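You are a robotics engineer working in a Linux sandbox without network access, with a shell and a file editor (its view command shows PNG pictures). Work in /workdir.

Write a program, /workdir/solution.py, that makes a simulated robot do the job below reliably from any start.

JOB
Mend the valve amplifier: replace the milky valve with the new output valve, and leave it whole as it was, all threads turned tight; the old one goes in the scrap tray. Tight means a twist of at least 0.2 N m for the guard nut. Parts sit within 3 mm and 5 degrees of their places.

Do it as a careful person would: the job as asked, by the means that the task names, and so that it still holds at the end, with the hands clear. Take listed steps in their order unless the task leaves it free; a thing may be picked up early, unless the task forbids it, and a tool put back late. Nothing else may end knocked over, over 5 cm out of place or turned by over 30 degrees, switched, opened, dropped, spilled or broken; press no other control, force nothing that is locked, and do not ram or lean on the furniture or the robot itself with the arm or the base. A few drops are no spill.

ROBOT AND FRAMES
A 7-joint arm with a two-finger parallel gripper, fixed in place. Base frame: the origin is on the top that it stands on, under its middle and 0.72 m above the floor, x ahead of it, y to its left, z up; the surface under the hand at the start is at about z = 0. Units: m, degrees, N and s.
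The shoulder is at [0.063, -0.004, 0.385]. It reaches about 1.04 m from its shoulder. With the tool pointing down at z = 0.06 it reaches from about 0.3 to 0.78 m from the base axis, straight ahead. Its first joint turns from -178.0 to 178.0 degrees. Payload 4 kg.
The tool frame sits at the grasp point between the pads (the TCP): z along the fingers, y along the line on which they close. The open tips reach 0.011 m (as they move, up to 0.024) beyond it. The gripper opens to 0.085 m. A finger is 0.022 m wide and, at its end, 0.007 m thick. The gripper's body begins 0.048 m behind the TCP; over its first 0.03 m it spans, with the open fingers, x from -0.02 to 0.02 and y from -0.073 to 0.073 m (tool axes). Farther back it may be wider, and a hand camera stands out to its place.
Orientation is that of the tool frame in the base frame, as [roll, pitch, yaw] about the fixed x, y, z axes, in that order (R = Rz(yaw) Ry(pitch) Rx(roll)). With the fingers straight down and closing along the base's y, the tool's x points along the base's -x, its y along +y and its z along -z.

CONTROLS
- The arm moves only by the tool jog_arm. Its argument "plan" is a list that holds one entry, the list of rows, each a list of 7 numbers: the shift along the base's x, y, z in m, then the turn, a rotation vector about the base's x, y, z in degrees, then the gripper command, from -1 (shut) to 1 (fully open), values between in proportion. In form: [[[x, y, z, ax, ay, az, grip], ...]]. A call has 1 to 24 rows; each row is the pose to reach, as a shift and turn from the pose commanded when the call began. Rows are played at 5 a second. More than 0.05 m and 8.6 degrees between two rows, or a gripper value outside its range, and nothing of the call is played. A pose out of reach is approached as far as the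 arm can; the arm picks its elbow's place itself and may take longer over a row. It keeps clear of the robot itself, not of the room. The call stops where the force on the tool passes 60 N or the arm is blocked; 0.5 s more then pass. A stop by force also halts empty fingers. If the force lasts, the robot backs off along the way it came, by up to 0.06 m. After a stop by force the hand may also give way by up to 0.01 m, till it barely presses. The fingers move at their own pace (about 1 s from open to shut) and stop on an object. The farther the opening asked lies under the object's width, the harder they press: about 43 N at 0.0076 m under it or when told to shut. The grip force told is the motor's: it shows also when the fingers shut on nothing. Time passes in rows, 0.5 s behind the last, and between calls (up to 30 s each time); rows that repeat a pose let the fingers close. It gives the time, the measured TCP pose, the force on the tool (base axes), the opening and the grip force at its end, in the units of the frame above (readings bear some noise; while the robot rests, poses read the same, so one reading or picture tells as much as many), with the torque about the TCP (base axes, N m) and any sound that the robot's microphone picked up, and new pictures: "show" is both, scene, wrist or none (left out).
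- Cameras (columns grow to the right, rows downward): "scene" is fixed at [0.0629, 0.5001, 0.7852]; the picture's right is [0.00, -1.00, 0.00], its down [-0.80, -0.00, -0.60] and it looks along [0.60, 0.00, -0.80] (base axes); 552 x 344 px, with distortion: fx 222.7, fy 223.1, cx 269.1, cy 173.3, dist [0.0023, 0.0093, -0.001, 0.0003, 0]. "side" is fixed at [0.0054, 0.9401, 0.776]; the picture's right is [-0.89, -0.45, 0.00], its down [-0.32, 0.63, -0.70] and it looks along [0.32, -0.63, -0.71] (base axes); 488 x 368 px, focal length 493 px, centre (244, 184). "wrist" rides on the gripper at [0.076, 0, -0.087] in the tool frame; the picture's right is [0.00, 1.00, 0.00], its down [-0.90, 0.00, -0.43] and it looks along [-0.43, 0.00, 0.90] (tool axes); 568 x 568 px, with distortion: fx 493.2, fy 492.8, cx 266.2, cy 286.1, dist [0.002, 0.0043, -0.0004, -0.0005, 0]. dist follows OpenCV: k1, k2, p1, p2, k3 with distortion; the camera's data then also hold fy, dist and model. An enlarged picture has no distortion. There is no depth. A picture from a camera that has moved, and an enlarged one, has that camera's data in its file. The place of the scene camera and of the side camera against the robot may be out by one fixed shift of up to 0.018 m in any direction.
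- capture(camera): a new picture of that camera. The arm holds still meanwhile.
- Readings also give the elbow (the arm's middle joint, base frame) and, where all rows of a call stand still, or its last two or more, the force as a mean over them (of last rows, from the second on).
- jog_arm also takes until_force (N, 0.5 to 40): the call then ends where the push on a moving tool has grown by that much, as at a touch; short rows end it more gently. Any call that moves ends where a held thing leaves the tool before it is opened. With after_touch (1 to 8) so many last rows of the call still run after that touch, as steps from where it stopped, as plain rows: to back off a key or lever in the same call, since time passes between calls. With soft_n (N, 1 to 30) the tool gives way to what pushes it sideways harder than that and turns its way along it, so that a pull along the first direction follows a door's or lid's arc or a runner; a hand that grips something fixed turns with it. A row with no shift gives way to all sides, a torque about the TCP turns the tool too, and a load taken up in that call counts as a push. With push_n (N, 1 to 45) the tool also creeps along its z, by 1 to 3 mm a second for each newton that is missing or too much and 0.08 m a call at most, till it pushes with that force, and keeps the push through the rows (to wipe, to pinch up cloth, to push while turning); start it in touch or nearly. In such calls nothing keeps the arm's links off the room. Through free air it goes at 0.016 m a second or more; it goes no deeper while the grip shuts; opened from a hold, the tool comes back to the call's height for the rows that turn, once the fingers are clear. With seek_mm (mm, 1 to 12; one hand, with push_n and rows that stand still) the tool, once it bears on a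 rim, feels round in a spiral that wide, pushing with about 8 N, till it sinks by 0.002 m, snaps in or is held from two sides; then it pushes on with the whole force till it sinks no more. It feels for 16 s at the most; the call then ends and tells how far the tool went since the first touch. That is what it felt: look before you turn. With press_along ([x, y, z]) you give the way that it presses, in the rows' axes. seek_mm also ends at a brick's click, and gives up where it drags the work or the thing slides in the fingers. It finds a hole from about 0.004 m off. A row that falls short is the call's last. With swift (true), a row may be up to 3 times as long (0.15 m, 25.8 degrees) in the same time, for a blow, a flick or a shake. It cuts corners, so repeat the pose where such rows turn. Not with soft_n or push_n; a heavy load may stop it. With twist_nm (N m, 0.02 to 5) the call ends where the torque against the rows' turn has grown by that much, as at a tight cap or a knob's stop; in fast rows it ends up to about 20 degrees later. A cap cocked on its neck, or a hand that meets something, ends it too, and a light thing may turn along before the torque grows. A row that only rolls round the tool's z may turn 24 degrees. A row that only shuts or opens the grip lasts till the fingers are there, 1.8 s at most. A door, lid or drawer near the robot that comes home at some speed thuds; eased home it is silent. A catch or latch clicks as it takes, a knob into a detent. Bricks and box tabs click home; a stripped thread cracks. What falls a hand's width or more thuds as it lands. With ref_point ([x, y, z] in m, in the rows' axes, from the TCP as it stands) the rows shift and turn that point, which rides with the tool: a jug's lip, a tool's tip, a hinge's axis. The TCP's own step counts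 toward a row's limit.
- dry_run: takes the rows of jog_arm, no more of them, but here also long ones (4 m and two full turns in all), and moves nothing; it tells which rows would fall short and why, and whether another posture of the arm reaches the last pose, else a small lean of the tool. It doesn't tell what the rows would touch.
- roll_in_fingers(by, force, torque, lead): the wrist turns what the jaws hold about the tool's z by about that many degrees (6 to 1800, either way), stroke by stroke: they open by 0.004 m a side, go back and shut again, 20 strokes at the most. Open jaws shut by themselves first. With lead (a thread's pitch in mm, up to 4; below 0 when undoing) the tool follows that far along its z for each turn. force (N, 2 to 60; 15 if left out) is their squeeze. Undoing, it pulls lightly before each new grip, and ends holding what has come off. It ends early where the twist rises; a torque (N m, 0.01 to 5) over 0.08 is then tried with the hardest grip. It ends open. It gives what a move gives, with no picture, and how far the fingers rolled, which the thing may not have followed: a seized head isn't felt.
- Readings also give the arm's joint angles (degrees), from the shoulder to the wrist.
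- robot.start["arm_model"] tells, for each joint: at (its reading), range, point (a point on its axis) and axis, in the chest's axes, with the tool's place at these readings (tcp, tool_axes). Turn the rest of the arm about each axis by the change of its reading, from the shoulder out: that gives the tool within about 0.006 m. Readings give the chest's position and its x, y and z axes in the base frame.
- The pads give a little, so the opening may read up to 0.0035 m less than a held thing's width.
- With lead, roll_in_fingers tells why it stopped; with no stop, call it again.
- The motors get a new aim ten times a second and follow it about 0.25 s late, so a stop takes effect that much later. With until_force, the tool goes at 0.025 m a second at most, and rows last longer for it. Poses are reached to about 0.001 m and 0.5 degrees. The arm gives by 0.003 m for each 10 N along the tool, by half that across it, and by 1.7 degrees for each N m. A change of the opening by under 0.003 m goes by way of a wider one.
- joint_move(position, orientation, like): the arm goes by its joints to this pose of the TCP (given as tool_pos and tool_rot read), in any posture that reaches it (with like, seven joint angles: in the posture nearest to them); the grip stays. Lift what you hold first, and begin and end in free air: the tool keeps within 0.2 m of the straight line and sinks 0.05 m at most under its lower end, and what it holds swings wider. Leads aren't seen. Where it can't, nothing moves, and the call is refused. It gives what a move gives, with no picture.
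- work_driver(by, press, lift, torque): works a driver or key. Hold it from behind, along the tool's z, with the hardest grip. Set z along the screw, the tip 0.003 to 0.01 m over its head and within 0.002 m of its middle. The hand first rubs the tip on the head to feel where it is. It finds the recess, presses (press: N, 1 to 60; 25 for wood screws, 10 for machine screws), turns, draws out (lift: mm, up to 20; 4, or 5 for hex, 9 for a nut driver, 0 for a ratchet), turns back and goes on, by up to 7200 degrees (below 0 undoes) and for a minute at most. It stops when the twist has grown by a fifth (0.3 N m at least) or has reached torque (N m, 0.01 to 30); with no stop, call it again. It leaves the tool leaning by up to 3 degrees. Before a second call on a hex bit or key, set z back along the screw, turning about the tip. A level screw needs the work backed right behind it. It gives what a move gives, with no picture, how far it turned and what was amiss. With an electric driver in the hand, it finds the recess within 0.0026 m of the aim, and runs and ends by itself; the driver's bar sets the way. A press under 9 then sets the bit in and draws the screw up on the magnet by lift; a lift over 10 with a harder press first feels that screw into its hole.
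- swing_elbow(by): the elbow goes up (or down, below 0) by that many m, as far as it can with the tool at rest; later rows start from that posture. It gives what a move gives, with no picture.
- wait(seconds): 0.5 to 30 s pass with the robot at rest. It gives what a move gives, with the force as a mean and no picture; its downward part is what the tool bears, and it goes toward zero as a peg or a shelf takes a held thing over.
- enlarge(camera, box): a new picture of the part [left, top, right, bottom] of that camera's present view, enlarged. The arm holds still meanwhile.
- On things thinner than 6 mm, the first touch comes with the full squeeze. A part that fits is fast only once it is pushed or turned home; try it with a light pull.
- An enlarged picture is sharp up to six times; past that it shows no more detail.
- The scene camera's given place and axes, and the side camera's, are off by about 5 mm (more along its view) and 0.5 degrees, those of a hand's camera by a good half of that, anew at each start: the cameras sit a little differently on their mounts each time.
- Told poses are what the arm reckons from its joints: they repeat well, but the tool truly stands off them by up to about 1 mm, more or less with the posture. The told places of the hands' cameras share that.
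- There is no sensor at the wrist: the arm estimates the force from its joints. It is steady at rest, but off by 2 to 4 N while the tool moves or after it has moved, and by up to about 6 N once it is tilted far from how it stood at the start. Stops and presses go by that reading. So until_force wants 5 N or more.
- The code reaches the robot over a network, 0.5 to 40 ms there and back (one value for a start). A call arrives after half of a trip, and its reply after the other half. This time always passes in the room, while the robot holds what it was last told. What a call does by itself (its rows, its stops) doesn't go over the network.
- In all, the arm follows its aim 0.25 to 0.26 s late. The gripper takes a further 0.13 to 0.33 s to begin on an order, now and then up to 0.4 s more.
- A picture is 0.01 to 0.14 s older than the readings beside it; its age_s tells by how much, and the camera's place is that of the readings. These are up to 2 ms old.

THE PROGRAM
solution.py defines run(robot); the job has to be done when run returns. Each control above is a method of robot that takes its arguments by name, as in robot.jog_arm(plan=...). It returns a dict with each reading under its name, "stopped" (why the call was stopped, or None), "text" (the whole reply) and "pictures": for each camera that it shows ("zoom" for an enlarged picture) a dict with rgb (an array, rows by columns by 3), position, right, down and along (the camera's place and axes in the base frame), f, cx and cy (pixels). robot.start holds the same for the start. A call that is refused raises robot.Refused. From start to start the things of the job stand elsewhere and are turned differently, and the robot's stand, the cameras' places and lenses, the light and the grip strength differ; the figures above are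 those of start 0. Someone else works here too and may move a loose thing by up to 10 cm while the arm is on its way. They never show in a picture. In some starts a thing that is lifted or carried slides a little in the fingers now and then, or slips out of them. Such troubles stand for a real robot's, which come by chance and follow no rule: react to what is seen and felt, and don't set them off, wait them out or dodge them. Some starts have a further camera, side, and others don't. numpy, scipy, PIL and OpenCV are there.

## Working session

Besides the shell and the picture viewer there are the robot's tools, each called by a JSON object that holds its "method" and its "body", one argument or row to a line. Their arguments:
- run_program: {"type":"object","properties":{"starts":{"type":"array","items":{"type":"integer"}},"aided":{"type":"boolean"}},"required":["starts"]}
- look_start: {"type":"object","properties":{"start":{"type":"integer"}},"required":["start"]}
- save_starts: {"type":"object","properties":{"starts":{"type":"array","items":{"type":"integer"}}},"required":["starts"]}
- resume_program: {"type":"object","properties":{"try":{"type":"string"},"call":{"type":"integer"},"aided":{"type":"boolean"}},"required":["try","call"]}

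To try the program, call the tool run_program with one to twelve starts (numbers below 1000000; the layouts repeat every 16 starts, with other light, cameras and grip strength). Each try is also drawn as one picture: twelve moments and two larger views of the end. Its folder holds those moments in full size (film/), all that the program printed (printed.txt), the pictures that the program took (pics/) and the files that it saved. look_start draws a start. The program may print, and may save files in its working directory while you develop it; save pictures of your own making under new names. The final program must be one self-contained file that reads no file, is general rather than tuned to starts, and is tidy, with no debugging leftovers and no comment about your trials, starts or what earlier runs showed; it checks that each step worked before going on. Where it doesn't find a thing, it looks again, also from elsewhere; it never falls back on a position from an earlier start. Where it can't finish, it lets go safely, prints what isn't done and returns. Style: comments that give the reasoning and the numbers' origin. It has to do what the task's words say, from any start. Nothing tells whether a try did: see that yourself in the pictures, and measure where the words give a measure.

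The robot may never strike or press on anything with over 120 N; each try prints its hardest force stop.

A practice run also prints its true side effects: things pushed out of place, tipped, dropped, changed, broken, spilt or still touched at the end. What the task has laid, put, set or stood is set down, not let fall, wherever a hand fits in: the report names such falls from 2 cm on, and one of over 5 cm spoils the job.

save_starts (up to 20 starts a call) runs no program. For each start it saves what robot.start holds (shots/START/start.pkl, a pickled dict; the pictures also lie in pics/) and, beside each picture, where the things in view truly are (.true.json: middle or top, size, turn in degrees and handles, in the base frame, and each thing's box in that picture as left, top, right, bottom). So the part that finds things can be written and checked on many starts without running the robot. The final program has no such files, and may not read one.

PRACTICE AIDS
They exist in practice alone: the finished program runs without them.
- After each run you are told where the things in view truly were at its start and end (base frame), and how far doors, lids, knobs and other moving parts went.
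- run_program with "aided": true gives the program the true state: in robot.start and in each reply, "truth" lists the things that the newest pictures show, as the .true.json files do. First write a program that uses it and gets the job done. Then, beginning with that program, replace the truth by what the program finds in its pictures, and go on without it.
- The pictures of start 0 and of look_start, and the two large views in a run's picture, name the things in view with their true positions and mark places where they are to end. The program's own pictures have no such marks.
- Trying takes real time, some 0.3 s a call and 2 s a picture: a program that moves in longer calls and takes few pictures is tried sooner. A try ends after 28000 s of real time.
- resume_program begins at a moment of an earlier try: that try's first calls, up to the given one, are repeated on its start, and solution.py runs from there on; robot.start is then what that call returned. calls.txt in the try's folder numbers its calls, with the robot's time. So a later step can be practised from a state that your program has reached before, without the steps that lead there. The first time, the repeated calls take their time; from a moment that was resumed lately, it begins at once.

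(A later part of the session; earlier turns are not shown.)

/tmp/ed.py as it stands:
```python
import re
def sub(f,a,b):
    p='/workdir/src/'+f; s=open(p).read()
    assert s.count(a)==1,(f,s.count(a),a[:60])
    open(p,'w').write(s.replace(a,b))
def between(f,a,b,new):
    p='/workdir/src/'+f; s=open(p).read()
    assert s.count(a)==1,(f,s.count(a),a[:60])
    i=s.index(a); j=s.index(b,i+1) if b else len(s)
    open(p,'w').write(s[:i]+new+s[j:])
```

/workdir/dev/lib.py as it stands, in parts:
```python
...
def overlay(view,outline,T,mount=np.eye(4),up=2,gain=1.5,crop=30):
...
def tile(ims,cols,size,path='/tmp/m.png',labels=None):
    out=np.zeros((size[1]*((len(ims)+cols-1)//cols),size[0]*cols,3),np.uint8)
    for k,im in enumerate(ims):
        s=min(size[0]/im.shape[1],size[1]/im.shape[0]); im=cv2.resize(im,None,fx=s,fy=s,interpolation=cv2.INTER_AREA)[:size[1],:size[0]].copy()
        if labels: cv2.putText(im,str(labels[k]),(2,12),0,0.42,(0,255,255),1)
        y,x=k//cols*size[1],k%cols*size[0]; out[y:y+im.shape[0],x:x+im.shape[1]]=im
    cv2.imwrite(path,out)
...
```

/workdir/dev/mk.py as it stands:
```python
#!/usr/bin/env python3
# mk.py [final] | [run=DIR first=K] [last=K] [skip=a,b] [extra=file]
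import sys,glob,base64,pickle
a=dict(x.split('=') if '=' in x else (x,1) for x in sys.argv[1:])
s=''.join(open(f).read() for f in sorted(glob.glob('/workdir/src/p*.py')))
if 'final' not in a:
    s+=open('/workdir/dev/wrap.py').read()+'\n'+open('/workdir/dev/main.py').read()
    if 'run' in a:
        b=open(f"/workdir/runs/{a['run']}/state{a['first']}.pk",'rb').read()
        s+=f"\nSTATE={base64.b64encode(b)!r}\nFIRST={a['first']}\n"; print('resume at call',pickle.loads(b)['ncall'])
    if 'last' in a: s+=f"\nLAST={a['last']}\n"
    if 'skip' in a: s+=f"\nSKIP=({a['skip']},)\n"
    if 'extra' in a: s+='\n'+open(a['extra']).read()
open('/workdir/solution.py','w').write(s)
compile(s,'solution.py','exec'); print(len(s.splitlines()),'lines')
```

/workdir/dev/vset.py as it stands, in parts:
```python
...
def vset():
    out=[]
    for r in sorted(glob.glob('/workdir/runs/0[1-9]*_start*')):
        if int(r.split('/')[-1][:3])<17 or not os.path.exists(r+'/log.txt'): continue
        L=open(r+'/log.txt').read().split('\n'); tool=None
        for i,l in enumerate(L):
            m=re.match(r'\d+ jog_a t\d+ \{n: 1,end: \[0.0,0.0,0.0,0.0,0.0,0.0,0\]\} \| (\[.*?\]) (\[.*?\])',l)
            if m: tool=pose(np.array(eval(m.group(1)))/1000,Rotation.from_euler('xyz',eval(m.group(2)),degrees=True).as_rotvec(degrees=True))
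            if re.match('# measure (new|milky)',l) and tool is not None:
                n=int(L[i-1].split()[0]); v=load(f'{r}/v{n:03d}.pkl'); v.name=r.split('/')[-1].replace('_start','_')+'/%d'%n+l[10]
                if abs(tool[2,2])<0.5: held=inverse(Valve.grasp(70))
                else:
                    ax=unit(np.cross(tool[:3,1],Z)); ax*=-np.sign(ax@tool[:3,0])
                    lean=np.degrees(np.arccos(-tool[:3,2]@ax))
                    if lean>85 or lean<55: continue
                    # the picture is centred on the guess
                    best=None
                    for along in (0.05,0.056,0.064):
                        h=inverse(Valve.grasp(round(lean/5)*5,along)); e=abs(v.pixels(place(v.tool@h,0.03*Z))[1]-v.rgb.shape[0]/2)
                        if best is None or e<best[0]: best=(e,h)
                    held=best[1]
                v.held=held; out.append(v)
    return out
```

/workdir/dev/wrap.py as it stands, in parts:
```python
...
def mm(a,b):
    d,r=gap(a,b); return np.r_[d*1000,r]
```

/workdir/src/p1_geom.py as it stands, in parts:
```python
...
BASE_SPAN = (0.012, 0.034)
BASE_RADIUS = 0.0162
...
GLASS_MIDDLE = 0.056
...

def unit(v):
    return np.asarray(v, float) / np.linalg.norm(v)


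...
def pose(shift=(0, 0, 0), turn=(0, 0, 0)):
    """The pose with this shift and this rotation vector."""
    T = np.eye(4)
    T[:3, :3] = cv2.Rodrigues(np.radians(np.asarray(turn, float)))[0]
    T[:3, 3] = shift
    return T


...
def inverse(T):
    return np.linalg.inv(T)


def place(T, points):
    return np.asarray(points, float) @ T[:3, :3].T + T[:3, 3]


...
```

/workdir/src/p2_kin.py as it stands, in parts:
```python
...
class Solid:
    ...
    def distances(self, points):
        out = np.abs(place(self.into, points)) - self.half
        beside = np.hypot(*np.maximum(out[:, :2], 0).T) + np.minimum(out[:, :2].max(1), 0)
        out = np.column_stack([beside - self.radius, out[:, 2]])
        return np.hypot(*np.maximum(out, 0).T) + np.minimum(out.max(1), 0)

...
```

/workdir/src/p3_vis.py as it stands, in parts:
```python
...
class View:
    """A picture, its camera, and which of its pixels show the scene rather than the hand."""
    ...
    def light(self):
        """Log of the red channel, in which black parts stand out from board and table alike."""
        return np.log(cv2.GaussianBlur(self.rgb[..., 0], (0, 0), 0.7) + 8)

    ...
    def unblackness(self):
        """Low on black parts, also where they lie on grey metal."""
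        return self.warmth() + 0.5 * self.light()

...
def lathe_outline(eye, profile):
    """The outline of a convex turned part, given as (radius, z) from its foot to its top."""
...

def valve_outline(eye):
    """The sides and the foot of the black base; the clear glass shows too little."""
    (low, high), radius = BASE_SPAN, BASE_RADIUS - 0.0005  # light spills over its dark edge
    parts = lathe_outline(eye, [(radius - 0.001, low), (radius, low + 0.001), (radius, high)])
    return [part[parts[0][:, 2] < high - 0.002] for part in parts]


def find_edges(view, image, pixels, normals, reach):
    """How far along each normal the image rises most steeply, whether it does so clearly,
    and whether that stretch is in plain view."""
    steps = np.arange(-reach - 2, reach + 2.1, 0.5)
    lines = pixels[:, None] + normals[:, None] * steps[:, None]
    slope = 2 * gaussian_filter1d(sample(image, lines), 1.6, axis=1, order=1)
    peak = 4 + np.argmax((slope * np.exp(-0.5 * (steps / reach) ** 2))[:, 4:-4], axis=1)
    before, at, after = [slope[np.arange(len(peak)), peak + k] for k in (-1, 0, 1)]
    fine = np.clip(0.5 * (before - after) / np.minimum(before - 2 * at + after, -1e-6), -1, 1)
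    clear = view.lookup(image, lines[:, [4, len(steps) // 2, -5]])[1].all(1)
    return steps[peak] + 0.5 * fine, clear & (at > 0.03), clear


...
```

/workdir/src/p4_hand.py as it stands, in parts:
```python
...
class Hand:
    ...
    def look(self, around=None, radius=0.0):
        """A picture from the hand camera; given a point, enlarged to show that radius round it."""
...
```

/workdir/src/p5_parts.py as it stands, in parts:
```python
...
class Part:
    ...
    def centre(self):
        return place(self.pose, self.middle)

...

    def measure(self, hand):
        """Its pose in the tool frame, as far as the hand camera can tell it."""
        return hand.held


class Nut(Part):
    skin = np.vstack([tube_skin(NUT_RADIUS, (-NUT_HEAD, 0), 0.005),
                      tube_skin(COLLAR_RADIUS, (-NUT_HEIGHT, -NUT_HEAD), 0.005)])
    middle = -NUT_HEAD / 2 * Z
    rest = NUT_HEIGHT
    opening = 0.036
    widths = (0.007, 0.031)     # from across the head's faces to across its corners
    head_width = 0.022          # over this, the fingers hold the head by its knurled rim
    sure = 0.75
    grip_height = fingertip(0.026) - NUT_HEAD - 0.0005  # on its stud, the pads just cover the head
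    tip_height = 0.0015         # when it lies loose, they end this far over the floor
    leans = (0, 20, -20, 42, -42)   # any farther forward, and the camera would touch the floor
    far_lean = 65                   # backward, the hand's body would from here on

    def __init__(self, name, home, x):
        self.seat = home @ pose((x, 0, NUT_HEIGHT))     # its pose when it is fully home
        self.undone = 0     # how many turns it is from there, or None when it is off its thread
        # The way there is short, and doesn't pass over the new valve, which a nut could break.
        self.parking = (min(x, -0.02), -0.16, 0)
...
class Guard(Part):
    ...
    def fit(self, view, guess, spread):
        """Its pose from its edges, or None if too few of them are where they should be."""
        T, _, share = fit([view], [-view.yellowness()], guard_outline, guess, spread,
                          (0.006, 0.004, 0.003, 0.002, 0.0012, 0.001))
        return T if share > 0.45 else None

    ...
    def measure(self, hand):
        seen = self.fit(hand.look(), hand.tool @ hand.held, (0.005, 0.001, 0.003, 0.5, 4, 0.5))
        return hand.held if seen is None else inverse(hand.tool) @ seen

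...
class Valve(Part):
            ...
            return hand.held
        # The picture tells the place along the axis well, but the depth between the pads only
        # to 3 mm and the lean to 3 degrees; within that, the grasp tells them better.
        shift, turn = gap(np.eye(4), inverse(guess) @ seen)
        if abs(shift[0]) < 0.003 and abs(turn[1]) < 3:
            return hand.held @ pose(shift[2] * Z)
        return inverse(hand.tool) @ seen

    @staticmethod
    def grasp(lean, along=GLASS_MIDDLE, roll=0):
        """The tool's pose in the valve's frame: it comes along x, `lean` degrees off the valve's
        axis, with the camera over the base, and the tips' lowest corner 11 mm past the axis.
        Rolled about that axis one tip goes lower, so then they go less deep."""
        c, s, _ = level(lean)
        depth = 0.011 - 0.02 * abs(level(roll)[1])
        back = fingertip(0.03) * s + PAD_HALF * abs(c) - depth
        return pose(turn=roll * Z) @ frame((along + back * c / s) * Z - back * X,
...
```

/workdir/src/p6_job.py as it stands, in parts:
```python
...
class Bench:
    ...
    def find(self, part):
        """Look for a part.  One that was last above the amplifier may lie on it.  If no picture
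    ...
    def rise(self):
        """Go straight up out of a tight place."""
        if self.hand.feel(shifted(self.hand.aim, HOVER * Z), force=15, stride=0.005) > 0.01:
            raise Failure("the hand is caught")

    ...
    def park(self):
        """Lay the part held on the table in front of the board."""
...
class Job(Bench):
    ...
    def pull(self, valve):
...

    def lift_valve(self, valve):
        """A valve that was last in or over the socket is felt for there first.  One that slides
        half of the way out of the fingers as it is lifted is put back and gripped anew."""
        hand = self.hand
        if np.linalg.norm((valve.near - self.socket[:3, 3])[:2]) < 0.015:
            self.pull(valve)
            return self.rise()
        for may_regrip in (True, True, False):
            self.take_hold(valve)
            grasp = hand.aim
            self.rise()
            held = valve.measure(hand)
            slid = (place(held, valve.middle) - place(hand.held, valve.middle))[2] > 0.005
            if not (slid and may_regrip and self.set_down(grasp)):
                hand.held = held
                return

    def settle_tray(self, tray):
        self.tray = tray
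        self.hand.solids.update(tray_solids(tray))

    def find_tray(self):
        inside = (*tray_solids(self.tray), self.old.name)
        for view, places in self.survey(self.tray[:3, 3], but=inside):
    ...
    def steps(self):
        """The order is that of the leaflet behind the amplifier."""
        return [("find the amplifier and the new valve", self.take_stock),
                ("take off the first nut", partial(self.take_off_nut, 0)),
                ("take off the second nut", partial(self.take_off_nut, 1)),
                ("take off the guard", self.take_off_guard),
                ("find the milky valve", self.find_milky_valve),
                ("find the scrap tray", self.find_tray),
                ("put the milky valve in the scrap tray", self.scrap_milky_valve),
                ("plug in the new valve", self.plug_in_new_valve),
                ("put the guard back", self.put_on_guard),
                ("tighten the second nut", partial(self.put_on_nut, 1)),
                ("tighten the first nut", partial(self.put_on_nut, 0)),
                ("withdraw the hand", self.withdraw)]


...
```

View /tmp/m.png

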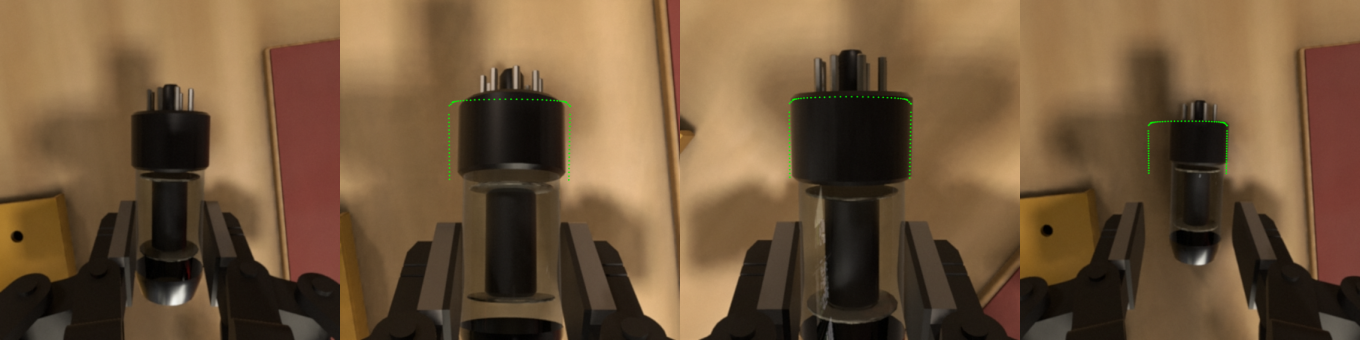

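```bash
cd /workdir && cat > /tmp/e.py <<'E'
p='/workdir/dev/vset.py'; s=open(p).read()
s=s.replace("h=inverse(Valve.grasp(round(lean/5)*5,along))","h=inverse(Valve.grasp(round(lean/5)*5,along,10*round(np.degrees(np.arcsin(tool[2,1]))/10)))")
s=s.replace("                v.held=held; out.append(v)","                if v.name[1:] in ('18_1/228n','18_1/236n','24_17/226n','24_17/232n','29_26/228n','29_26/233n'): continue\n                v.held=held; out.append(v)")
open(p,'w').write(s)
E
python3 /tmp/e.py; cat > /tmp/t9.py <<'E'
exec(open('/workdir/dev/vset.py').read())
V=vset(); print(len(V))
SL=('24_23/256n','29_28/257n','29_28/262n','29_28/274n')
G=0.056
def outl(anode,foot=True):
    def f(eye):
        eye=eye+G*Z
        P=valve_outline(eye)
        if not foot: P=[p[P[0][:,2]>0.0135] for p in P]
        if anode:
            A=lathe_outline(eye,[(anode,0.040),(anode,0.066)]); k=(A[0][:,2]>0.041)&(A[0][:,2]<0.065)
            P=[np.vstack([p,a[k]]) for p,a in zip(P,A)]
        return [P[0]-G*Z,P[1],P[2]]
    return f
R=(0.004,0.003,0.002,0.001,0.0007)
def est(v,im,o,sp,starts=(0,-10,-20)):
    g=v.tool@v.held@pose(G*Z); best=None
    for l in starts:
        seen,_,share=fit([v],[im],o,g@pose(-l/5000*X,l*Y),sp,R)
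        if best is None or share>best[0]+0.1: best=(share,seen)
    D=inverse(g)@best[1]; e=mm(np.eye(4),D)
    return [place(D,-0.033*Z)[0]*1000,e[0],e[1],e[2],e[4],best[0]],best[1]@pose(-G*Z)
if __name__=='__main__':
  for name,f in (('warmth',View.warmth),('unblack',View.unblackness),('light',View.light)):
   for an in (0,0.007,0.0075,0.008):
    E=np.array([est(v,f(v),outl(an),(0.002,0.0005,0.005,0.5,6,0))[0] for v in V]); sl=np.array([v.name[1:] in SL for v in V]); N=E[~sl]
    print(name,an,'med',np.median(N,0),'p90',np.percentile(np.abs(N-np.median(N,0)),90,axis=0),'max',np.abs(N[:,0]).max().round(1),'slid',E[sl][:,0].round(),E[sl][:,4].round())
E
python3 /tmp/t9.py
```

```text
65
warmth 0 med [ 0.6   0.11 -0.02 -0.83 -0.2   0.68] p90 [3.14 1.72 0.64 1.64 3.55 0.32] max 9.7 slid [14. 16. 14. 11.] [-15. -21. -17. -16.]
warmth 0.007 med [ 0.39 -0.01  0.04 -0.84 -0.25  0.66] p90 [3.41 2.05 0.53 1.36 2.98 0.27] max 9.5 slid [14. 15. 14.  8.] [-15. -15. -17. -14.]
warmth 0.0075 med [ 0.8   0.48 -0.05 -0.77 -0.02  0.61] p90 [3.67 2.19 0.67 1.59 3.37 0.27] max 10.1 slid [13.  7.  8.  5.] [-15. -11. -11.  -7.]
warmth 0.008 med [ 0.79  0.6  -0.05 -0.84 -0.32  0.52] p90 [3.53 1.82 0.7  1.87 4.65 0.2 ] max 10.8 slid [13.  7.  8.  7.] [-14. -10. -10. -10.]
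unblack 0 med [ 0.26 -0.06  0.   -0.93 -0.05  0.91] p90 [3.27 2.   0.6  1.41 3.07 0.28] max 9.6 slid [13. 16. 15. 15.] [-14. -18. -18. -18.]
unblack 0.007 med [-0.08 -0.52  0.12 -0.83 -0.23  0.87] p90 [3.23 2.39 0.52 1.42 3.48 0.18] max 9.7 slid [13. 15. 15. 15.] [-15. -18. -18. -18.]
unblack 0.0075 med [ 0.37  0.42  0.04 -0.9   0.48  0.76] p90 [3.5  2.62 0.59 1.34 3.65 0.16] max 10.8 slid [14. 18. 15. 18.] [-13. -14. -17. -15.]
unblack 0.008 med [ 0.47  0.52  0.01 -0.89  0.15  0.66] p90 [3.74 2.42 0.63 1.27 4.3  0.14] max 10.1 slid [13. 17.  8. 17.] [-13. -16. -11. -16.]
light 0 med [-0.06 -0.17  0.12 -0.93  0.15  0.92] p90 [2.34 1.79 0.53 1.65 2.41 0.32] max 9.1 slid [14. 15. 15. 15.] [-17. -16. -18. -16.]
light 0.007 med [-0.16 -0.42  0.15 -0.86 -0.25  0.85] p90 [2.59 2.11 0.51 1.59 3.54 0.15] max 11.1 slid [14. 15. 15. 13.] [-17. -20. -18. -16.]
light 0.0075 med [ 0.06  0.28  0.09 -0.98  0.51  0.8 ] p90 [2.36 2.04 0.46 1.63 2.63 0.17] max 10.6 slid [14. 16. 15. 16.] [-17. -14. -17. -14.]
light 0.008 med [ 0.43  0.46  0.09 -1.04  0.48  0.71] p90 [3.61 2.38 0.66 1.47 2.86 0.19] max 9.8 slid [14. 14. 15. 14.] [-17. -15. -18. -16.]
```

```bash
cd /workdir && cat > /tmp/t10.py <<'E'
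s=open('/tmp/t9.py').read(); exec(s[:s.index("if __name__")])
ims=[];labs=[]
for v in V:
    e,T=est(v,v.light(),outl(0),(0.002,0.0005,0.005,0.5,6,0))
    e2,_=est(v,v.unblackness(),outl(0),(0.002,0.0005,0.005,0.5,6,0))
    if v.name[1:] not in SL and (abs(e[0])>2.5 or abs(e[4])>3.5 or e[5]<0.5 or abs(e2[0])>3.5):
        im=overlay(v,valve_outline,T,up=1,crop=0,gain=1.5); h=im.shape[0]; im=im[int(h*.1):int(h*.8),int(h*.15):int(h*.85)]
        ims.append(im); labs.append(v.name[1:]+' b%.0f l%.0f %.2f|%.0f'%(e[0],e[4],e[5],e2[0]))
tile(ims[:24],6,(230,230),labels=labs)
E
python3 /tmp/t10.py
```

```text
65
```

View /tmp/m.png

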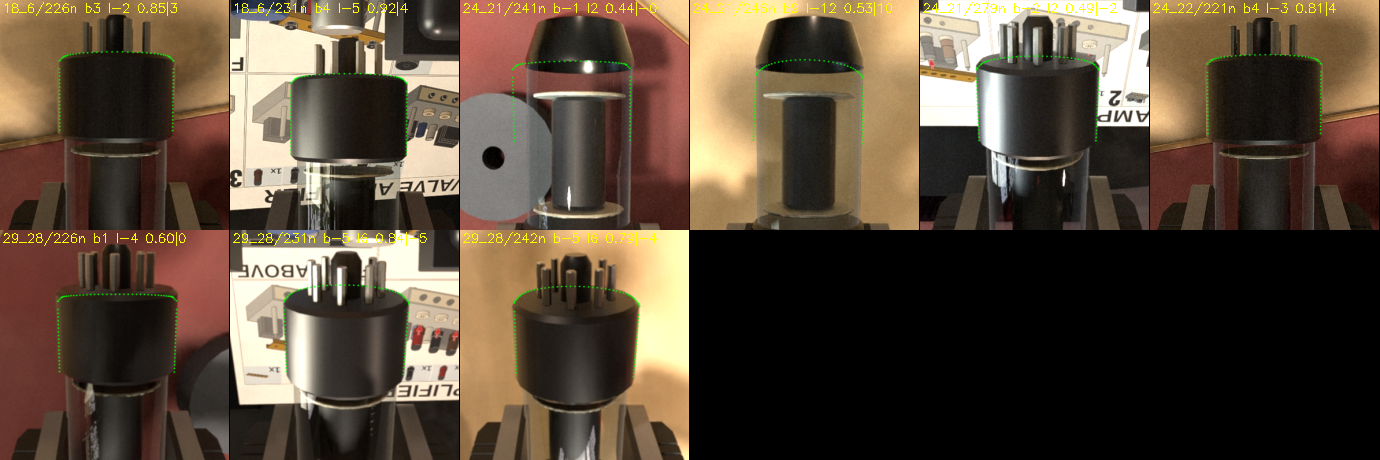

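```bash
cd /workdir && cat > /tmp/e.py <<'E'
exec(open('/tmp/ed.py').read())
between('p3_vis.py','def valve_outline(eye):','def find_edges','''def valve_outline(eye):
    """The sides and the foot of the black base, in a frame at the middle of the glass."""
    low, high = np.array(BASE_SPAN) - GLASS_MIDDLE
    radius = BASE_RADIUS - 0.0005  # light spills over its dark edge
    parts = lathe_outline(eye, [(radius - 0.001, low), (radius, low + 0.001), (radius, high)])
    return [part[parts[0][:, 2] < high - 0.002] for part in parts]


''')
between('p5_parts.py','''    def measure(self, hand):
        guess = hand.tool @ hand.held
''','    @staticmethod','''    def measure(self, hand):
        """If it slides, it mostly pivots between the pads, by up to 20 degrees.  Only its base
        shows clearly enough to tell, and only where that is held out under the camera."""
        base = np.mean(BASE_SPAN) * Z
        if place(hand.held, base)[0] < 0.015:
            return hand.held
        guess = hand.tool @ hand.held
        view = hand.look(place(guess, 0.03 * Z), 0.045)
        best = (0.45, guess)
        for pivot in (0, 10, -10, -20):
            start = guess @ pose((-0.0002 * pivot, 0, GLASS_MIDDLE), pivot * Y)
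            seen, _, share = fit([view], [view.light()], valve_outline, start,
                                 (0.002, 0.0005, 0.005, 0.5, 6, 0),
                                 (0.004, 0.003, 0.002, 0.001, 0.0007))
            best = max(best, (share - 0.006 * abs(pivot), seen @ pose(-GLASS_MIDDLE * Z)),
                       key=first_of)
        # The picture tells the base's place along the axis well, but its depth only to 4 mm;
        # within that, the grasp tells it better.
        change = inverse(guess) @ best[1]
        shift = place(change, base) - base
        return hand.held @ (change if abs(shift[0]) > 0.004 else pose(shift[2] * Z))

''')
sub('p6_job.py','''    def lift_valve(self, valve):
        """A valve that was last in or over the socket is felt for there first.  One that slides
        half of the way out of the fingers as it is lifted is put back and gripped anew."""
        hand = self.hand
        if np.linalg.norm((valve.near - self.socket[:3, 3])[:2]) < 0.015:
            self.pull(valve)
            return self.rise()
        for may_regrip''','''    def pick_up_valve(self, valve):
        """One that slides half of the way out of the fingers is put back and gripped anew."""
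        hand = self.hand
        for may_regrip''')
sub('p6_job.py','''    def settle_tray(self, tray):
''','''    def lift_valve(self, valve):
        """A valve that was last in or over the socket is felt for there first."""
        if np.linalg.norm((valve.near - self.socket[:3, 3])[:2]) < 0.015:
            self.pull(valve)
            self.rise()
        else:
            self.pick_up_valve(valve)

    def secure_new_valve(self):
        """The amplifier shares its board with the new valve, which may roll by half a turn when
        that is handled.  If it could roll over the edge, it is laid on the table first."""
        valve = self.new
        if valve.astray:
            self.find(valve)
        roll = np.pi * valve.rest * np.cross(Z, valve.pose[:3, 2])
        ends = (valve.centre() + np.outer([0, 1, -1], roll)) * [1, 1, 0]
        on_board = self.hand.solids["board"].distances(ends) < 0
        if on_board[0] and not on_board.all():
            self.pick_up_valve(valve)
            self.park()

    def settle_tray(self, tray):
''')
sub('p6_job.py','''                ("take off the first nut"''','''                ("keep the new valve from rolling away", self.secure_new_valve),
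                ("take off the first nut"''')
sub('p1_geom.py','''def unit(v):''','''def first_of(items):
    """What (score, thing) pairs are compared by."""
    return items[0]


def unit(v):''')
import re,glob
for p in glob.glob('/workdir/src/p*.py'):
    s=open(p).read(); s2=re.sub(r'key=lambda (\w+): \1\[0\]\)','key=first_of)',s); open(p,'w').write(s2)
E
python3 /tmp/e.py; grep -n "first_of\|key=lambda" src/*.py | cut -c1-150; cat > /tmp/t11.py <<'E'
exec(open('/workdir/dev/vset.py').read())
class H: pass
for v in vset():
    h=H(); h.held=v.held; h.tool=v.tool; h.look=lambda *a:v
    T=Valve('v',np.eye(4)).measure(h); e=mm(np.eye(4),inverse(v.held)@T)
    if abs(e[4])>0.01 or abs(e[2])>3: print(v.name,e)
E
python3 /tmp/t11.py
```

```text
src/p1_geom.py:77:def first_of(items):
src/p3_vis.py:224:    return max(found, key=first_of)
src/p3_vis.py:243:    score, T = max(one, other, key=first_of)
src/p4_hand.py:165:        for cost, tool in sorted(choices, key=first_of):
src/p4_hand.py:177:                best = min(best, (cost, tool), key=first_of)
src/p4_hand.py:206:        legs = min(splits, key=lambda legs: (np.abs(legs[:-1, 5]) < 6).sum())
src/p4_hand.py:232:        for _, rise, (first, q_first), (last, q_last) in sorted(ways, key=first_of):
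src/p5_parts.py:98:        lean = max(self.leans, key=lambda lean: round((leaning(0 * Z, 0, lean) @ held)[2, 2], 2))
src/p5_parts.py:176:                       key=first_of)
src/p6_job.py:37:            score, amp = max(map(spot_amplifier, views), key=first_of)
src/p6_job.py:101:            best = max(best, (score - 0.5 * away, at), key=first_of)
024_21/246n [ 13.95  -0.79   1.54  -0.23 -12.09   0.  ]
024_23/256n [ 20.73   0.36   0.76   0.17 -16.69  -0.  ]
024_23/308n [ 0.    0.   -3.21  0.   -0.    0.  ]
029_28/231n [-7.25 -0.71  0.79 -0.57  6.04 -0.  ]
029_28/242n [-7.83 -0.31  0.98 -0.29  6.34 -0.  ]
029_28/257n [ 21.18   1.16   1.28   0.46 -16.19   0.  ]
029_28/262n [ 22.09   0.94   1.31   0.39 -17.98   0.  ]
029_28/274n [ 21.87   0.48   2.44   0.17 -16.11   0.01]
```

```bash
cd /workdir && python3 dev/mk.py && (timeout 560 python3 dev/mock.py 11 3 > /tmp/a.txt 2>&1 & timeout 560 python3 dev/mock.py 9 7 > /tmp/b.txt 2>&1; wait); cut -c1-260 /tmp/a.txt /tmp/b.txt | tail -20
```

```text
1985 lines
11 0 ok t841 n347 cpu33 room 56 new lean 80 along 57 str 58 new@[-0.22 -0.18] fir@[-0.02 -0.16] sec@[-0.1  -0.16] gua@[-0.1  -0.26] mil lean 70 along 57 str 23 mil@[0.22 0.02] new lean 70 along 57 str 23
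11 180 ok t839 n346 cpu33 room 56 new lean 70 along 59 str 27 new@[-0.22 -0.18] fir@[-0.02 -0.16] sec@[-0.1  -0.16] gua@[-0.1  -0.28] mil lean 70 along 57 str 23 mil@[0.22 0.02] new lean 70 along 57 str 18
3 0 ok t852 n352 cpu30 room 63 new lean 80 along 56 str 84 new@[-0.22 -0.18] fir@[-0.02 -0.16] sec@[-0.1  -0.16] gua@[-0.1  -0.26] mil lean 70 along 57 str 25 mil@[0.22 0.02] new lean 70 along 57 str 22
3 180 ok t844 n349 cpu26 room 63 new lean 70 along 57 str 21 new@[-0.22 -0.18] fir@[-0.02 -0.16] sec@[-0.1  -0.16] gua@[-0.1  -0.28] mil lean 70 along 57 str 25 mil@[0.22 0.02] new lean 70 along 57 str 17
9 0 ok t858 n354 cpu38 room 92 new lean 80 along 56 str 109 new@[-0.22 -0.18] fir@[-0.02 -0.16] sec@[-0.1  -0.16] gua@[-0.1  -0.26] mil lean 70 along 57 str 23 mil@[0.22 0.02] new lean 80 along 56 str 0
9 180 ok t845 n348 cpu35 room 92 new lean 80 along 56 str 3 new@[-0.22 -0.18] fir@[-0.02 -0.16] sec@[-0.1  -0.16] gua@[-0.1  -0.26] mil lean 70 along 57 str 23 mil@[0.22 0.02] new lean 80 along 56 str 0
7 0 ok t870 n362 cpu35 room 48 new lean 70 along 57 str 17 new@[-0.22 -0.18] fir@[-0.02 -0.16] sec@[-0.1  -0.16] gua@[-0.08 -0.26] mil lean 70 along 57 str 51 mil@[0.22 0.03] new lean 70 along 57 str 23
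7 180 ok t861 n356 cpu35 room 48 new lean 70 along 59 str 20 new@[-0.22 -0.18] fir@[-0.02 -0.16] sec@[-0.1  -0.16] gua@[-0.08 -0.26] mil lean 70 along 57 str 51 mil@[0.22 0.03] new lean 70 along 57 str 23
```

{"method": "run_program", "body": {
  "starts": [43,35,41,39,44,32,33,34]
}}

```text
start 43: the program ran to its end; ended at 933 s after 421 calls; force stops 0; side effects: none; picture: runs/035_start43/film.png
truly, at the start (base frame, m): valve guard middle [0.516, 0.177, 0.158], turned -135.0 degrees; rectifier valve middle [0.556, 0.216, 0.111], turned -135.0 degrees; new output valve middle [0.749, 0.321, 0.025], turned 31.0 degrees; red driver valve middle [0.477, 0.137, 0.111], turned -135.0 degrees; guard nut middle [0.59, 0.251, 0.172], turned -135.0 degrees; guard nut middle [0.442, 0.102, 0.172], turned -135.0 degrees; milky valve middle [0.516, 0.177, 0.111], turned -135.0 degrees; scrap tray inside top [0.377, 0.002, 0.013], turned -135.0 degrees; valve amplifier middle [0.537, 0.156, 0.092], turned -135.0 degrees
truly, at the end (base frame, m): valve guard middle [0.517, 0.177, 0.158], turned -135.0 degrees; rectifier valve middle [0.556, 0.217, 0.111], turned -135.0 degrees; new output valve middle [0.516, 0.177, 0.111], turned 30.0 degrees; red driver valve middle [0.477, 0.137, 0.111], turned -135.0 degrees; guard nut middle [0.591, 0.251, 0.172], turned 148.0 degrees; guard nut middle [0.442, 0.103, 0.172], turned -39.0 degrees; milky valve middle [0.376, -0.002, 0.028], turned -105.0 degrees; scrap tray inside top [0.377, 0.002, 0.013], turned -135.0 degrees; valve amplifier middle [0.537, 0.156, 0.092], turned -135.0 degrees; red work board middle [0.534, 0.159, 0.013], turned -135.0 degrees; scrap tray middle [0.377, 0.002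, 0.023], turned -135.0 degrees; boom microphone middle [0.502, -0.248, 0.287], turned 45.0 degrees; amplifier leaflet middle [0.78, 0.002, 0.133], turned -134.0 degrees
[421 t933] done; cpu 41

start 35: the program ran to its end; ended at 962 s after 430 calls; force stops 0; side effects: none; picture: runs/035_start35/film.png
truly, at the start (base frame, m): valve guard middle [0.552, 0.141, 0.158], turned -135.0 degrees; rectifier valve middle [0.591, 0.181, 0.111], turned -135.0 degrees; new output valve middle [0.623, 0.345, 0.025], turned 91.0 degrees; red driver valve middle [0.512, 0.102, 0.111], turned -135.0 degrees; guard nut middle [0.626, 0.216, 0.172], turned -135.0 degrees; guard nut middle [0.477, 0.067, 0.172], turned -135.0 degrees; milky valve middle [0.552, 0.141, 0.111], turned -135.0 degrees; scrap tray inside top [0.412, -0.033, 0.013], turned -135.0 degrees; boom microphone middle [0.537, -0.283, 0.287], turned 45.0 degrees; scrap tray middle [0.412, -0.033, 0.023], turned -135.0 degrees
truly, at the end (base frame, m): valve guard middle [0.552, 0.141, 0.158], turned -135.0 degrees; rectifier valve middle [0.591, 0.181, 0.111], turned -135.0 degrees; new output valve middle [0.552, 0.141, 0.111], turned 59.0 degrees; red driver valve middle [0.512, 0.102, 0.111], turned -135.0 degrees; guard nut middle [0.626, 0.215, 0.172], turned -32.0 degrees; guard nut middle [0.477, 0.068, 0.172], turned -46.0 degrees; milky valve middle [0.407, -0.033, 0.028], turned -180.0 degrees; scrap tray inside top [0.412, -0.033, 0.013], turned -135.0 degrees; valve amplifier middle [0.572, 0.121, 0.092], turned -135.0 degrees; red work board middle [0.569, 0.124, 0.013], turned -135.0 degrees; scrap tray middle [0.412, -0.033, 0.023], turned -135.0 degrees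; boom microphone middle [0.537, -0.283, 0.287], turned 45.0 degrees
[430 t962] done; cpu 39

start 41: the program ran to its end; ended at 968 s after 428 calls; force stops 0; side effects: none; picture: runs/035_start41/film.png
truly, at the start (base frame, m): valve guard middle [0.481, 0.141, 0.158], turned -135.0 degrees; rectifier valve middle [0.52, 0.181, 0.111], turned -135.0 degrees; new output valve middle [0.58, 0.363, 0.024], turned 115.0 degrees; red driver valve middle [0.441, 0.102, 0.111], turned -135.0 degrees; guard nut middle [0.555, 0.216, 0.172], turned -135.0 degrees; guard nut middle [0.407, 0.067, 0.172], turned -135.0 degrees; milky valve middle [0.481, 0.141, 0.111], turned -135.0 degrees; scrap tray inside top [0.342, -0.033, 0.013], turned -135.0 degrees
truly, at the end (base frame, m): valve guard middle [0.481, 0.142, 0.158], turned -135.0 degrees; rectifier valve middle [0.52, 0.181, 0.111], turned -135.0 degrees; new output valve middle [0.481, 0.141, 0.111], turned 30.0 degrees; red driver valve middle [0.441, 0.102, 0.111], turned -135.0 degrees; guard nut middle [0.555, 0.216, 0.172], turned 148.0 degrees; guard nut middle [0.407, 0.067, 0.172], turned -49.0 degrees; milky valve middle [0.341, -0.038, 0.028], turned -89.0 degrees; scrap tray inside top [0.342, -0.033, 0.013], turned -135.0 degrees; valve amplifier middle [0.501, 0.121, 0.092], turned -135.0 degrees; red work board middle [0.499, 0.124, 0.013], turned -135.0 degrees; scrap tray middle [0.342, -0.033, 0.023], turned -135.0 degrees; amplifier leaflet middle [0.721, -0.054, 0.133], turned -143.0 degrees; boom microphone middle [0.467, -0.283, 0.287], turned 45.0 degrees
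[428 t968] done; cpu 45

start 39: the program ran to its end; ended at 989 s after 438 calls; force stops 0; side effects: none; picture: runs/035_start39/film.png
truly, at the start (base frame, m): valve guard middle [0.29, 0.39, 0.158], turned -90.0 degrees; rectifier valve middle [0.29, 0.446, 0.111], turned -90.0 degrees; new output valve middle [0.353, 0.637, 0.025], turned -106.0 degrees; red driver valve middle [0.29, 0.334, 0.111], turned -90.0 degrees; guard nut middle [0.29, 0.495, 0.172], turned -90.0 degrees; guard nut middle [0.29, 0.285, 0.172], turned -90.0 degrees; milky valve middle [0.29, 0.39, 0.111], turned -90.0 degrees; scrap tray inside top [0.315, 0.168, 0.013], turned -90.0 degrees; valve amplifier middle [0.319, 0.39, 0.092], turned -90.0 degrees; red work board middle [0.315, 0.39, 0.013], turned -90.0 degrees
truly, at the end (base frame, m): valve guard middle [0.29, 0.39, 0.158], turned -90.0 degrees; rectifier valve middle [0.29, 0.446, 0.111], turned -90.0 degrees; new output valve middle [0.29, 0.39, 0.111], turned 76.0 degrees; red driver valve middle [0.29, 0.334, 0.111], turned -90.0 degrees; guard nut middle [0.29, 0.495, 0.172], turned 7.0 degrees; guard nut middle [0.29, 0.285, 0.172], turned -164.0 degrees; milky valve middle [0.319, 0.166, 0.028], turned -45.0 degrees; scrap tray inside top [0.315, 0.168, 0.013], turned -90.0 degrees; valve amplifier middle [0.319, 0.39, 0.092], turned -90.0 degrees; red work board middle [0.315, 0.39, 0.013], turned -90.0 degrees; scrap tray middle [0.315, 0.168, 0.023], turned -90.0 degrees; boom microphone middle [0.58, 0.08, 0.287], turned 90.0 degrees; amplifier leaflet middle [0.603, 0.483, 0.133], turned -97.0 degrees
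[438 t990] done; cpu 44

start 44: the program ran to its end; ended at 1137 s after 499 calls; force stops 0; side effects: none; picture: runs/035_start44/film.png
truly, at the start (base frame, m): valve guard middle [0.552, 0.141, 0.158], turned -135.0 degrees; rectifier valve middle [0.591, 0.181, 0.111], turned -135.0 degrees; new output valve middle [0.647, 0.319, 0.024], turned 167.0 degrees; red driver valve middle [0.512, 0.102, 0.111], turned -135.0 degrees; guard nut middle [0.626, 0.216, 0.172], turned -135.0 degrees; guard nut middle [0.477, 0.067, 0.172], turned -135.0 degrees; milky valve middle [0.552, 0.141, 0.111], turned -135.0 degrees; scrap tray inside top [0.412, -0.033, 0.013], turned -135.0 degrees
truly, at the end (base frame, m): valve guard middle [0.552, 0.142, 0.158], turned -135.0 degrees; rectifier valve middle [0.591, 0.181, 0.111], turned -135.0 degrees; new output valve middle [0.551, 0.141, 0.111], turned 143.0 degrees; red driver valve middle [0.512, 0.102, 0.111], turned -135.0 degrees; guard nut middle [0.626, 0.216, 0.172], turned -32.0 degrees; guard nut middle [0.477, 0.067, 0.172], turned -91.0 degrees; milky valve middle [0.409, -0.033, 0.028], turned -180.0 degrees; scrap tray inside top [0.412, -0.033, 0.013], turned -135.0 degrees; valve amplifier middle [0.572, 0.121, 0.092], turned -135.0 degrees; red work board middle [0.569, 0.124, 0.013], turned -135.0 degrees; scrap tray middle [0.412, -0.033, 0.023], turned -135.0 degrees; boom microphone middle [0.537, -0.283, 0.287], turned 45.0 degrees
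Trying again: the first nut slipped out of the fingers.
Trying again: the second nut slipped out of the fingers.
[499 t1136] done; cpu 61

start 32: the program ran to its end; ended at 1014 s after 453 calls; force stops 0; side effects: none; picture: runs/035_start32/film.png
truly, at the start (base frame, m): valve guard middle [0.29, 0.39, 0.158], turned -90.0 degrees; rectifier valve middle [0.29, 0.446, 0.111], turned -90.0 degrees; new output valve middle [0.382, 0.635, 0.025], turned 28.0 degrees; red driver valve middle [0.29, 0.334, 0.111], turned -90.0 degrees; guard nut middle [0.29, 0.495, 0.172], turned -90.0 degrees; guard nut middle [0.29, 0.285, 0.172], turned -90.0 degrees; milky valve middle [0.29, 0.39, 0.111], turned -90.0 degrees; scrap tray inside top [0.315, 0.168, 0.013], turned -90.0 degrees; boom microphone middle [0.58, 0.08, 0.287], turned 90.0 degrees
truly, at the end (base frame, m): valve guard middle [0.291, 0.39, 0.158], turned -90.0 degrees; rectifier valve middle [0.29, 0.446, 0.111], turned -90.0 degrees; new output valve middle [0.29, 0.39, 0.111], turned 170.0 degrees; red driver valve middle [0.29, 0.334, 0.111], turned -90.0 degrees; guard nut middle [0.29, 0.495, 0.172], turned -27.0 degrees; guard nut middle [0.29, 0.285, 0.172], turned 176.0 degrees; milky valve middle [0.319, 0.166, 0.028], turned -45.0 degrees; scrap tray inside top [0.315, 0.168, 0.013], turned -90.0 degrees; valve amplifier middle [0.319, 0.39, 0.092], turned -90.0 degrees; red work board middle [0.315, 0.39, 0.013], turned -90.0 degrees; scrap tray middle [0.315, 0.168, 0.023], turned -90.0 degrees; boom microphone middle [0.58, 0.08, 0.287], turned 90.0 degrees; amplifier leaflet middle [0.599, 0.465, 0.133], turned -82.0 degrees
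Trying again: the second nut slipped out of the fingers.
Trying again: the first nut slipped out of the fingers.
[453 t1014] done; cpu 50

start 33: the program ran to its end; ended at 991 s after 434 calls; force stops 0; side effects: none; picture: runs/035_start33/film.png
truly, at the start (base frame, m): valve guard middle [0.552, 0.212, 0.158], turned -135.0 degrees; rectifier valve middle [0.591, 0.252, 0.111], turned -135.0 degrees; new output valve middle [0.782, 0.334, 0.025], turned 163.0 degrees; red driver valve middle [0.512, 0.172, 0.111], turned -135.0 degrees; guard nut middle [0.626, 0.286, 0.172], turned -135.0 degrees; guard nut middle [0.477, 0.138, 0.172], turned -135.0 degrees; milky valve middle [0.552, 0.212, 0.111], turned -135.0 degrees; scrap tray inside top [0.412, 0.037, 0.013], turned -135.0 degrees; boom microphone middle [0.537, -0.212, 0.287], turned 45.0 degrees; stage towel middle [0.282, -0.28, 0.026], its own corners [[0.349, -0.308, 0.003], [0.224, -0.37, 0.007], [0.191, -0.324, 0.035], [0.344, -0.151, 0.005]], 25% lying open
truly, at the end (base frame, m): valve guard middle [0.552, 0.212, 0.158], turned -135.0 degrees; rectifier valve middle [0.591, 0.251, 0.111], turned -135.0 degrees; new output valve middle [0.552, 0.211, 0.111], turned -70.0 degrees; red driver valve middle [0.512, 0.172, 0.111], turned -135.0 degrees; guard nut middle [0.626, 0.286, 0.172], turned 149.0 degrees; guard nut middle [0.478, 0.137, 0.172], turned -33.0 degrees; milky valve middle [0.408, 0.037, 0.028], turned 0.0 degrees; scrap tray inside top [0.413, 0.037, 0.013], turned -135.0 degrees; valve amplifier middle [0.572, 0.191, 0.092], turned -135.0 degrees; red work board middle [0.569, 0.194, 0.013], turned -135.0 degrees; scrap tray middle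 [0.413, 0.037, 0.023], turned -135.0 degrees; boom microphone middle [0.537, -0.212, 0.287], turned 45.0 degrees
Trying again: the new valve has to be gripped another way.
[434 t991] done; cpu 48

start 34: the program ran to its end; ended at 989 s after 441 calls; force stops 0; side effects: none; picture: runs/035_start34/film.png
truly, at the start (base frame, m): valve guard middle [0.481, 0.141, 0.158], turned -135.0 degrees; rectifier valve middle [0.52, 0.181, 0.111], turned -135.0 degrees; new output valve middle [0.716, 0.248, 0.024], turned 89.0 degrees; red driver valve middle [0.441, 0.102, 0.111], turned -135.0 degrees; guard nut middle [0.555, 0.216, 0.172], turned -135.0 degrees; guard nut middle [0.407, 0.067, 0.172], turned -135.0 degrees; milky valve middle [0.481, 0.141, 0.111], turned -135.0 degrees; scrap tray inside top [0.342, -0.033, 0.013], turned -135.0 degrees; boom microphone middle [0.467, -0.283, 0.287], turned 45.0 degrees; scrap tray middle [0.342, -0.033, 0.023], turned -135.0 degrees
truly, at the end (base frame, m): valve guard middle [0.481, 0.141, 0.158], turned -135.0 degrees; rectifier valve middle [0.521, 0.181, 0.111], turned -135.0 degrees; new output valve middle [0.481, 0.141, 0.111], turned 30.0 degrees; red driver valve middle [0.441, 0.102, 0.111], turned -135.0 degrees; guard nut middle [0.555, 0.215, 0.172], turned 146.0 degrees; guard nut middle [0.407, 0.067, 0.172], turned -46.0 degrees; milky valve middle [0.342, -0.037, 0.028], turned -90.0 degrees; scrap tray inside top [0.342, -0.033, 0.013], turned -135.0 degrees; valve amplifier middle [0.502, 0.121, 0.092], turned -135.0 degrees; red work board middle [0.499, 0.124, 0.013], turned -135.0 degrees; scrap tray middle [0.342, -0.033, 0.023], turned -135.0 degrees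; boom microphone middle [0.467, -0.283, 0.287], turned 45.0 degrees; amplifier leaflet middle [0.743, -0.037, 0.133], turned -130.0 degrees
Trying again: the new valve has to be gripped another way.
[441 t989] done; cpu 50
```

```bash
cd /workdir && cp -r src /tmp/src_bak5 && for s in 44 32; do echo == $s; grep -nE "left the tool|heard: [^s]|^# =====|> nudge|sight .*None" runs/035_start$s/log.txt | sed -E 's/ Mz [^ ]+//; s/; the commanded.*//' | cut -c1-215 | grep -B1 -E "left the tool|heard|nudge|None" | grep -v "^--" | head -24; done; python3 dev/mk.py final; awk 'length>100{print FILENAME":"FNR": "length}' src/*.py
```

```text
== 44
29:# ===== 2 take off the first nut call 22
96:84 joint t193 {like: [34,33,0,96,0,51,-45]} | [452.4,268.2,228.3] [-180.0,0.1,-10.6] F [0.6,2.1,-0.5] w 0.0 30.4 [35,33,1,96,-1,51,-44] heard: thud stopped: the held thing left the tool
134:# ===== 3 take off the second nut call 106
199:166 jog_a t377 {n: 1,end: [0.0,0.0,14.0,0.0,0.0,0.0,0]} | [626.0,215.1,213.2] [179.9,-0.1,110.7] F [0.7,1.1,-0.7] w 0.0 30.5 [10,52,-24,65,21,67,77] stopped in row 1: the held thing left the tool
299:# ===== 7 put the milky valve in the scrap tray call 237
309:246 jog_a t532 {until_force: 35,n: 13,end: [0.0,0.0,25.0,0.0,0.0,0.0,0]} | [540.7,151.6,152.4] [-179.9,69.9,135.0] F [0.3,5.4,-0.8] w 0.0285 40.1 [53,65,1,102,78,72,14] heard: pop
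376:# ===== 9 put the guard back call 295
384:# sight guard None
393:# > nudge guard
== 32
100:# ===== 3 take off the second nut call 85
170:150 jog_a t340 {n: 6,end: [0.0,0.0,-160.0,0.0,0.0,0.0,0]} | [129.4,490.0,66.5] [180.0,0.1,36.9] F [-0.2,0.3,-0.9] w 0.0 31.5 [82,52,0,97,0,32,-44] heard: thud stopped in row 6: the held thing left the tool
250:# ===== 7 put the milky valve in the scrap tray call 202
260:211 jog_a t458 {until_force: 35,n: 13,end: [0.0,0.0,25.0,0.0,0.0,0.0,0]} | [274.6,390.6,152.7] [-179.6,70.0,-179.7] F [0.0,-2.0,-0.5] w 0.0284 40.3 [85,67,-22,112,86,90,1] heard: pop
1889 lines
src/p3_vis.py:165: 107
src/p3_vis.py:166: 109
src/p3_vis.py:218: 101
src/p3_vis.py:235: 103
src/p3_vis.py:271: 101
src/p4_hand.py:26: 102
src/p4_hand.py:190: 101
src/p4_hand.py:229: 106
src/p6_job.py:439: 102
src/p6_job.py:450: 101
src/p6_job.py:507: 101
src/p6_job.py:524: 103
```

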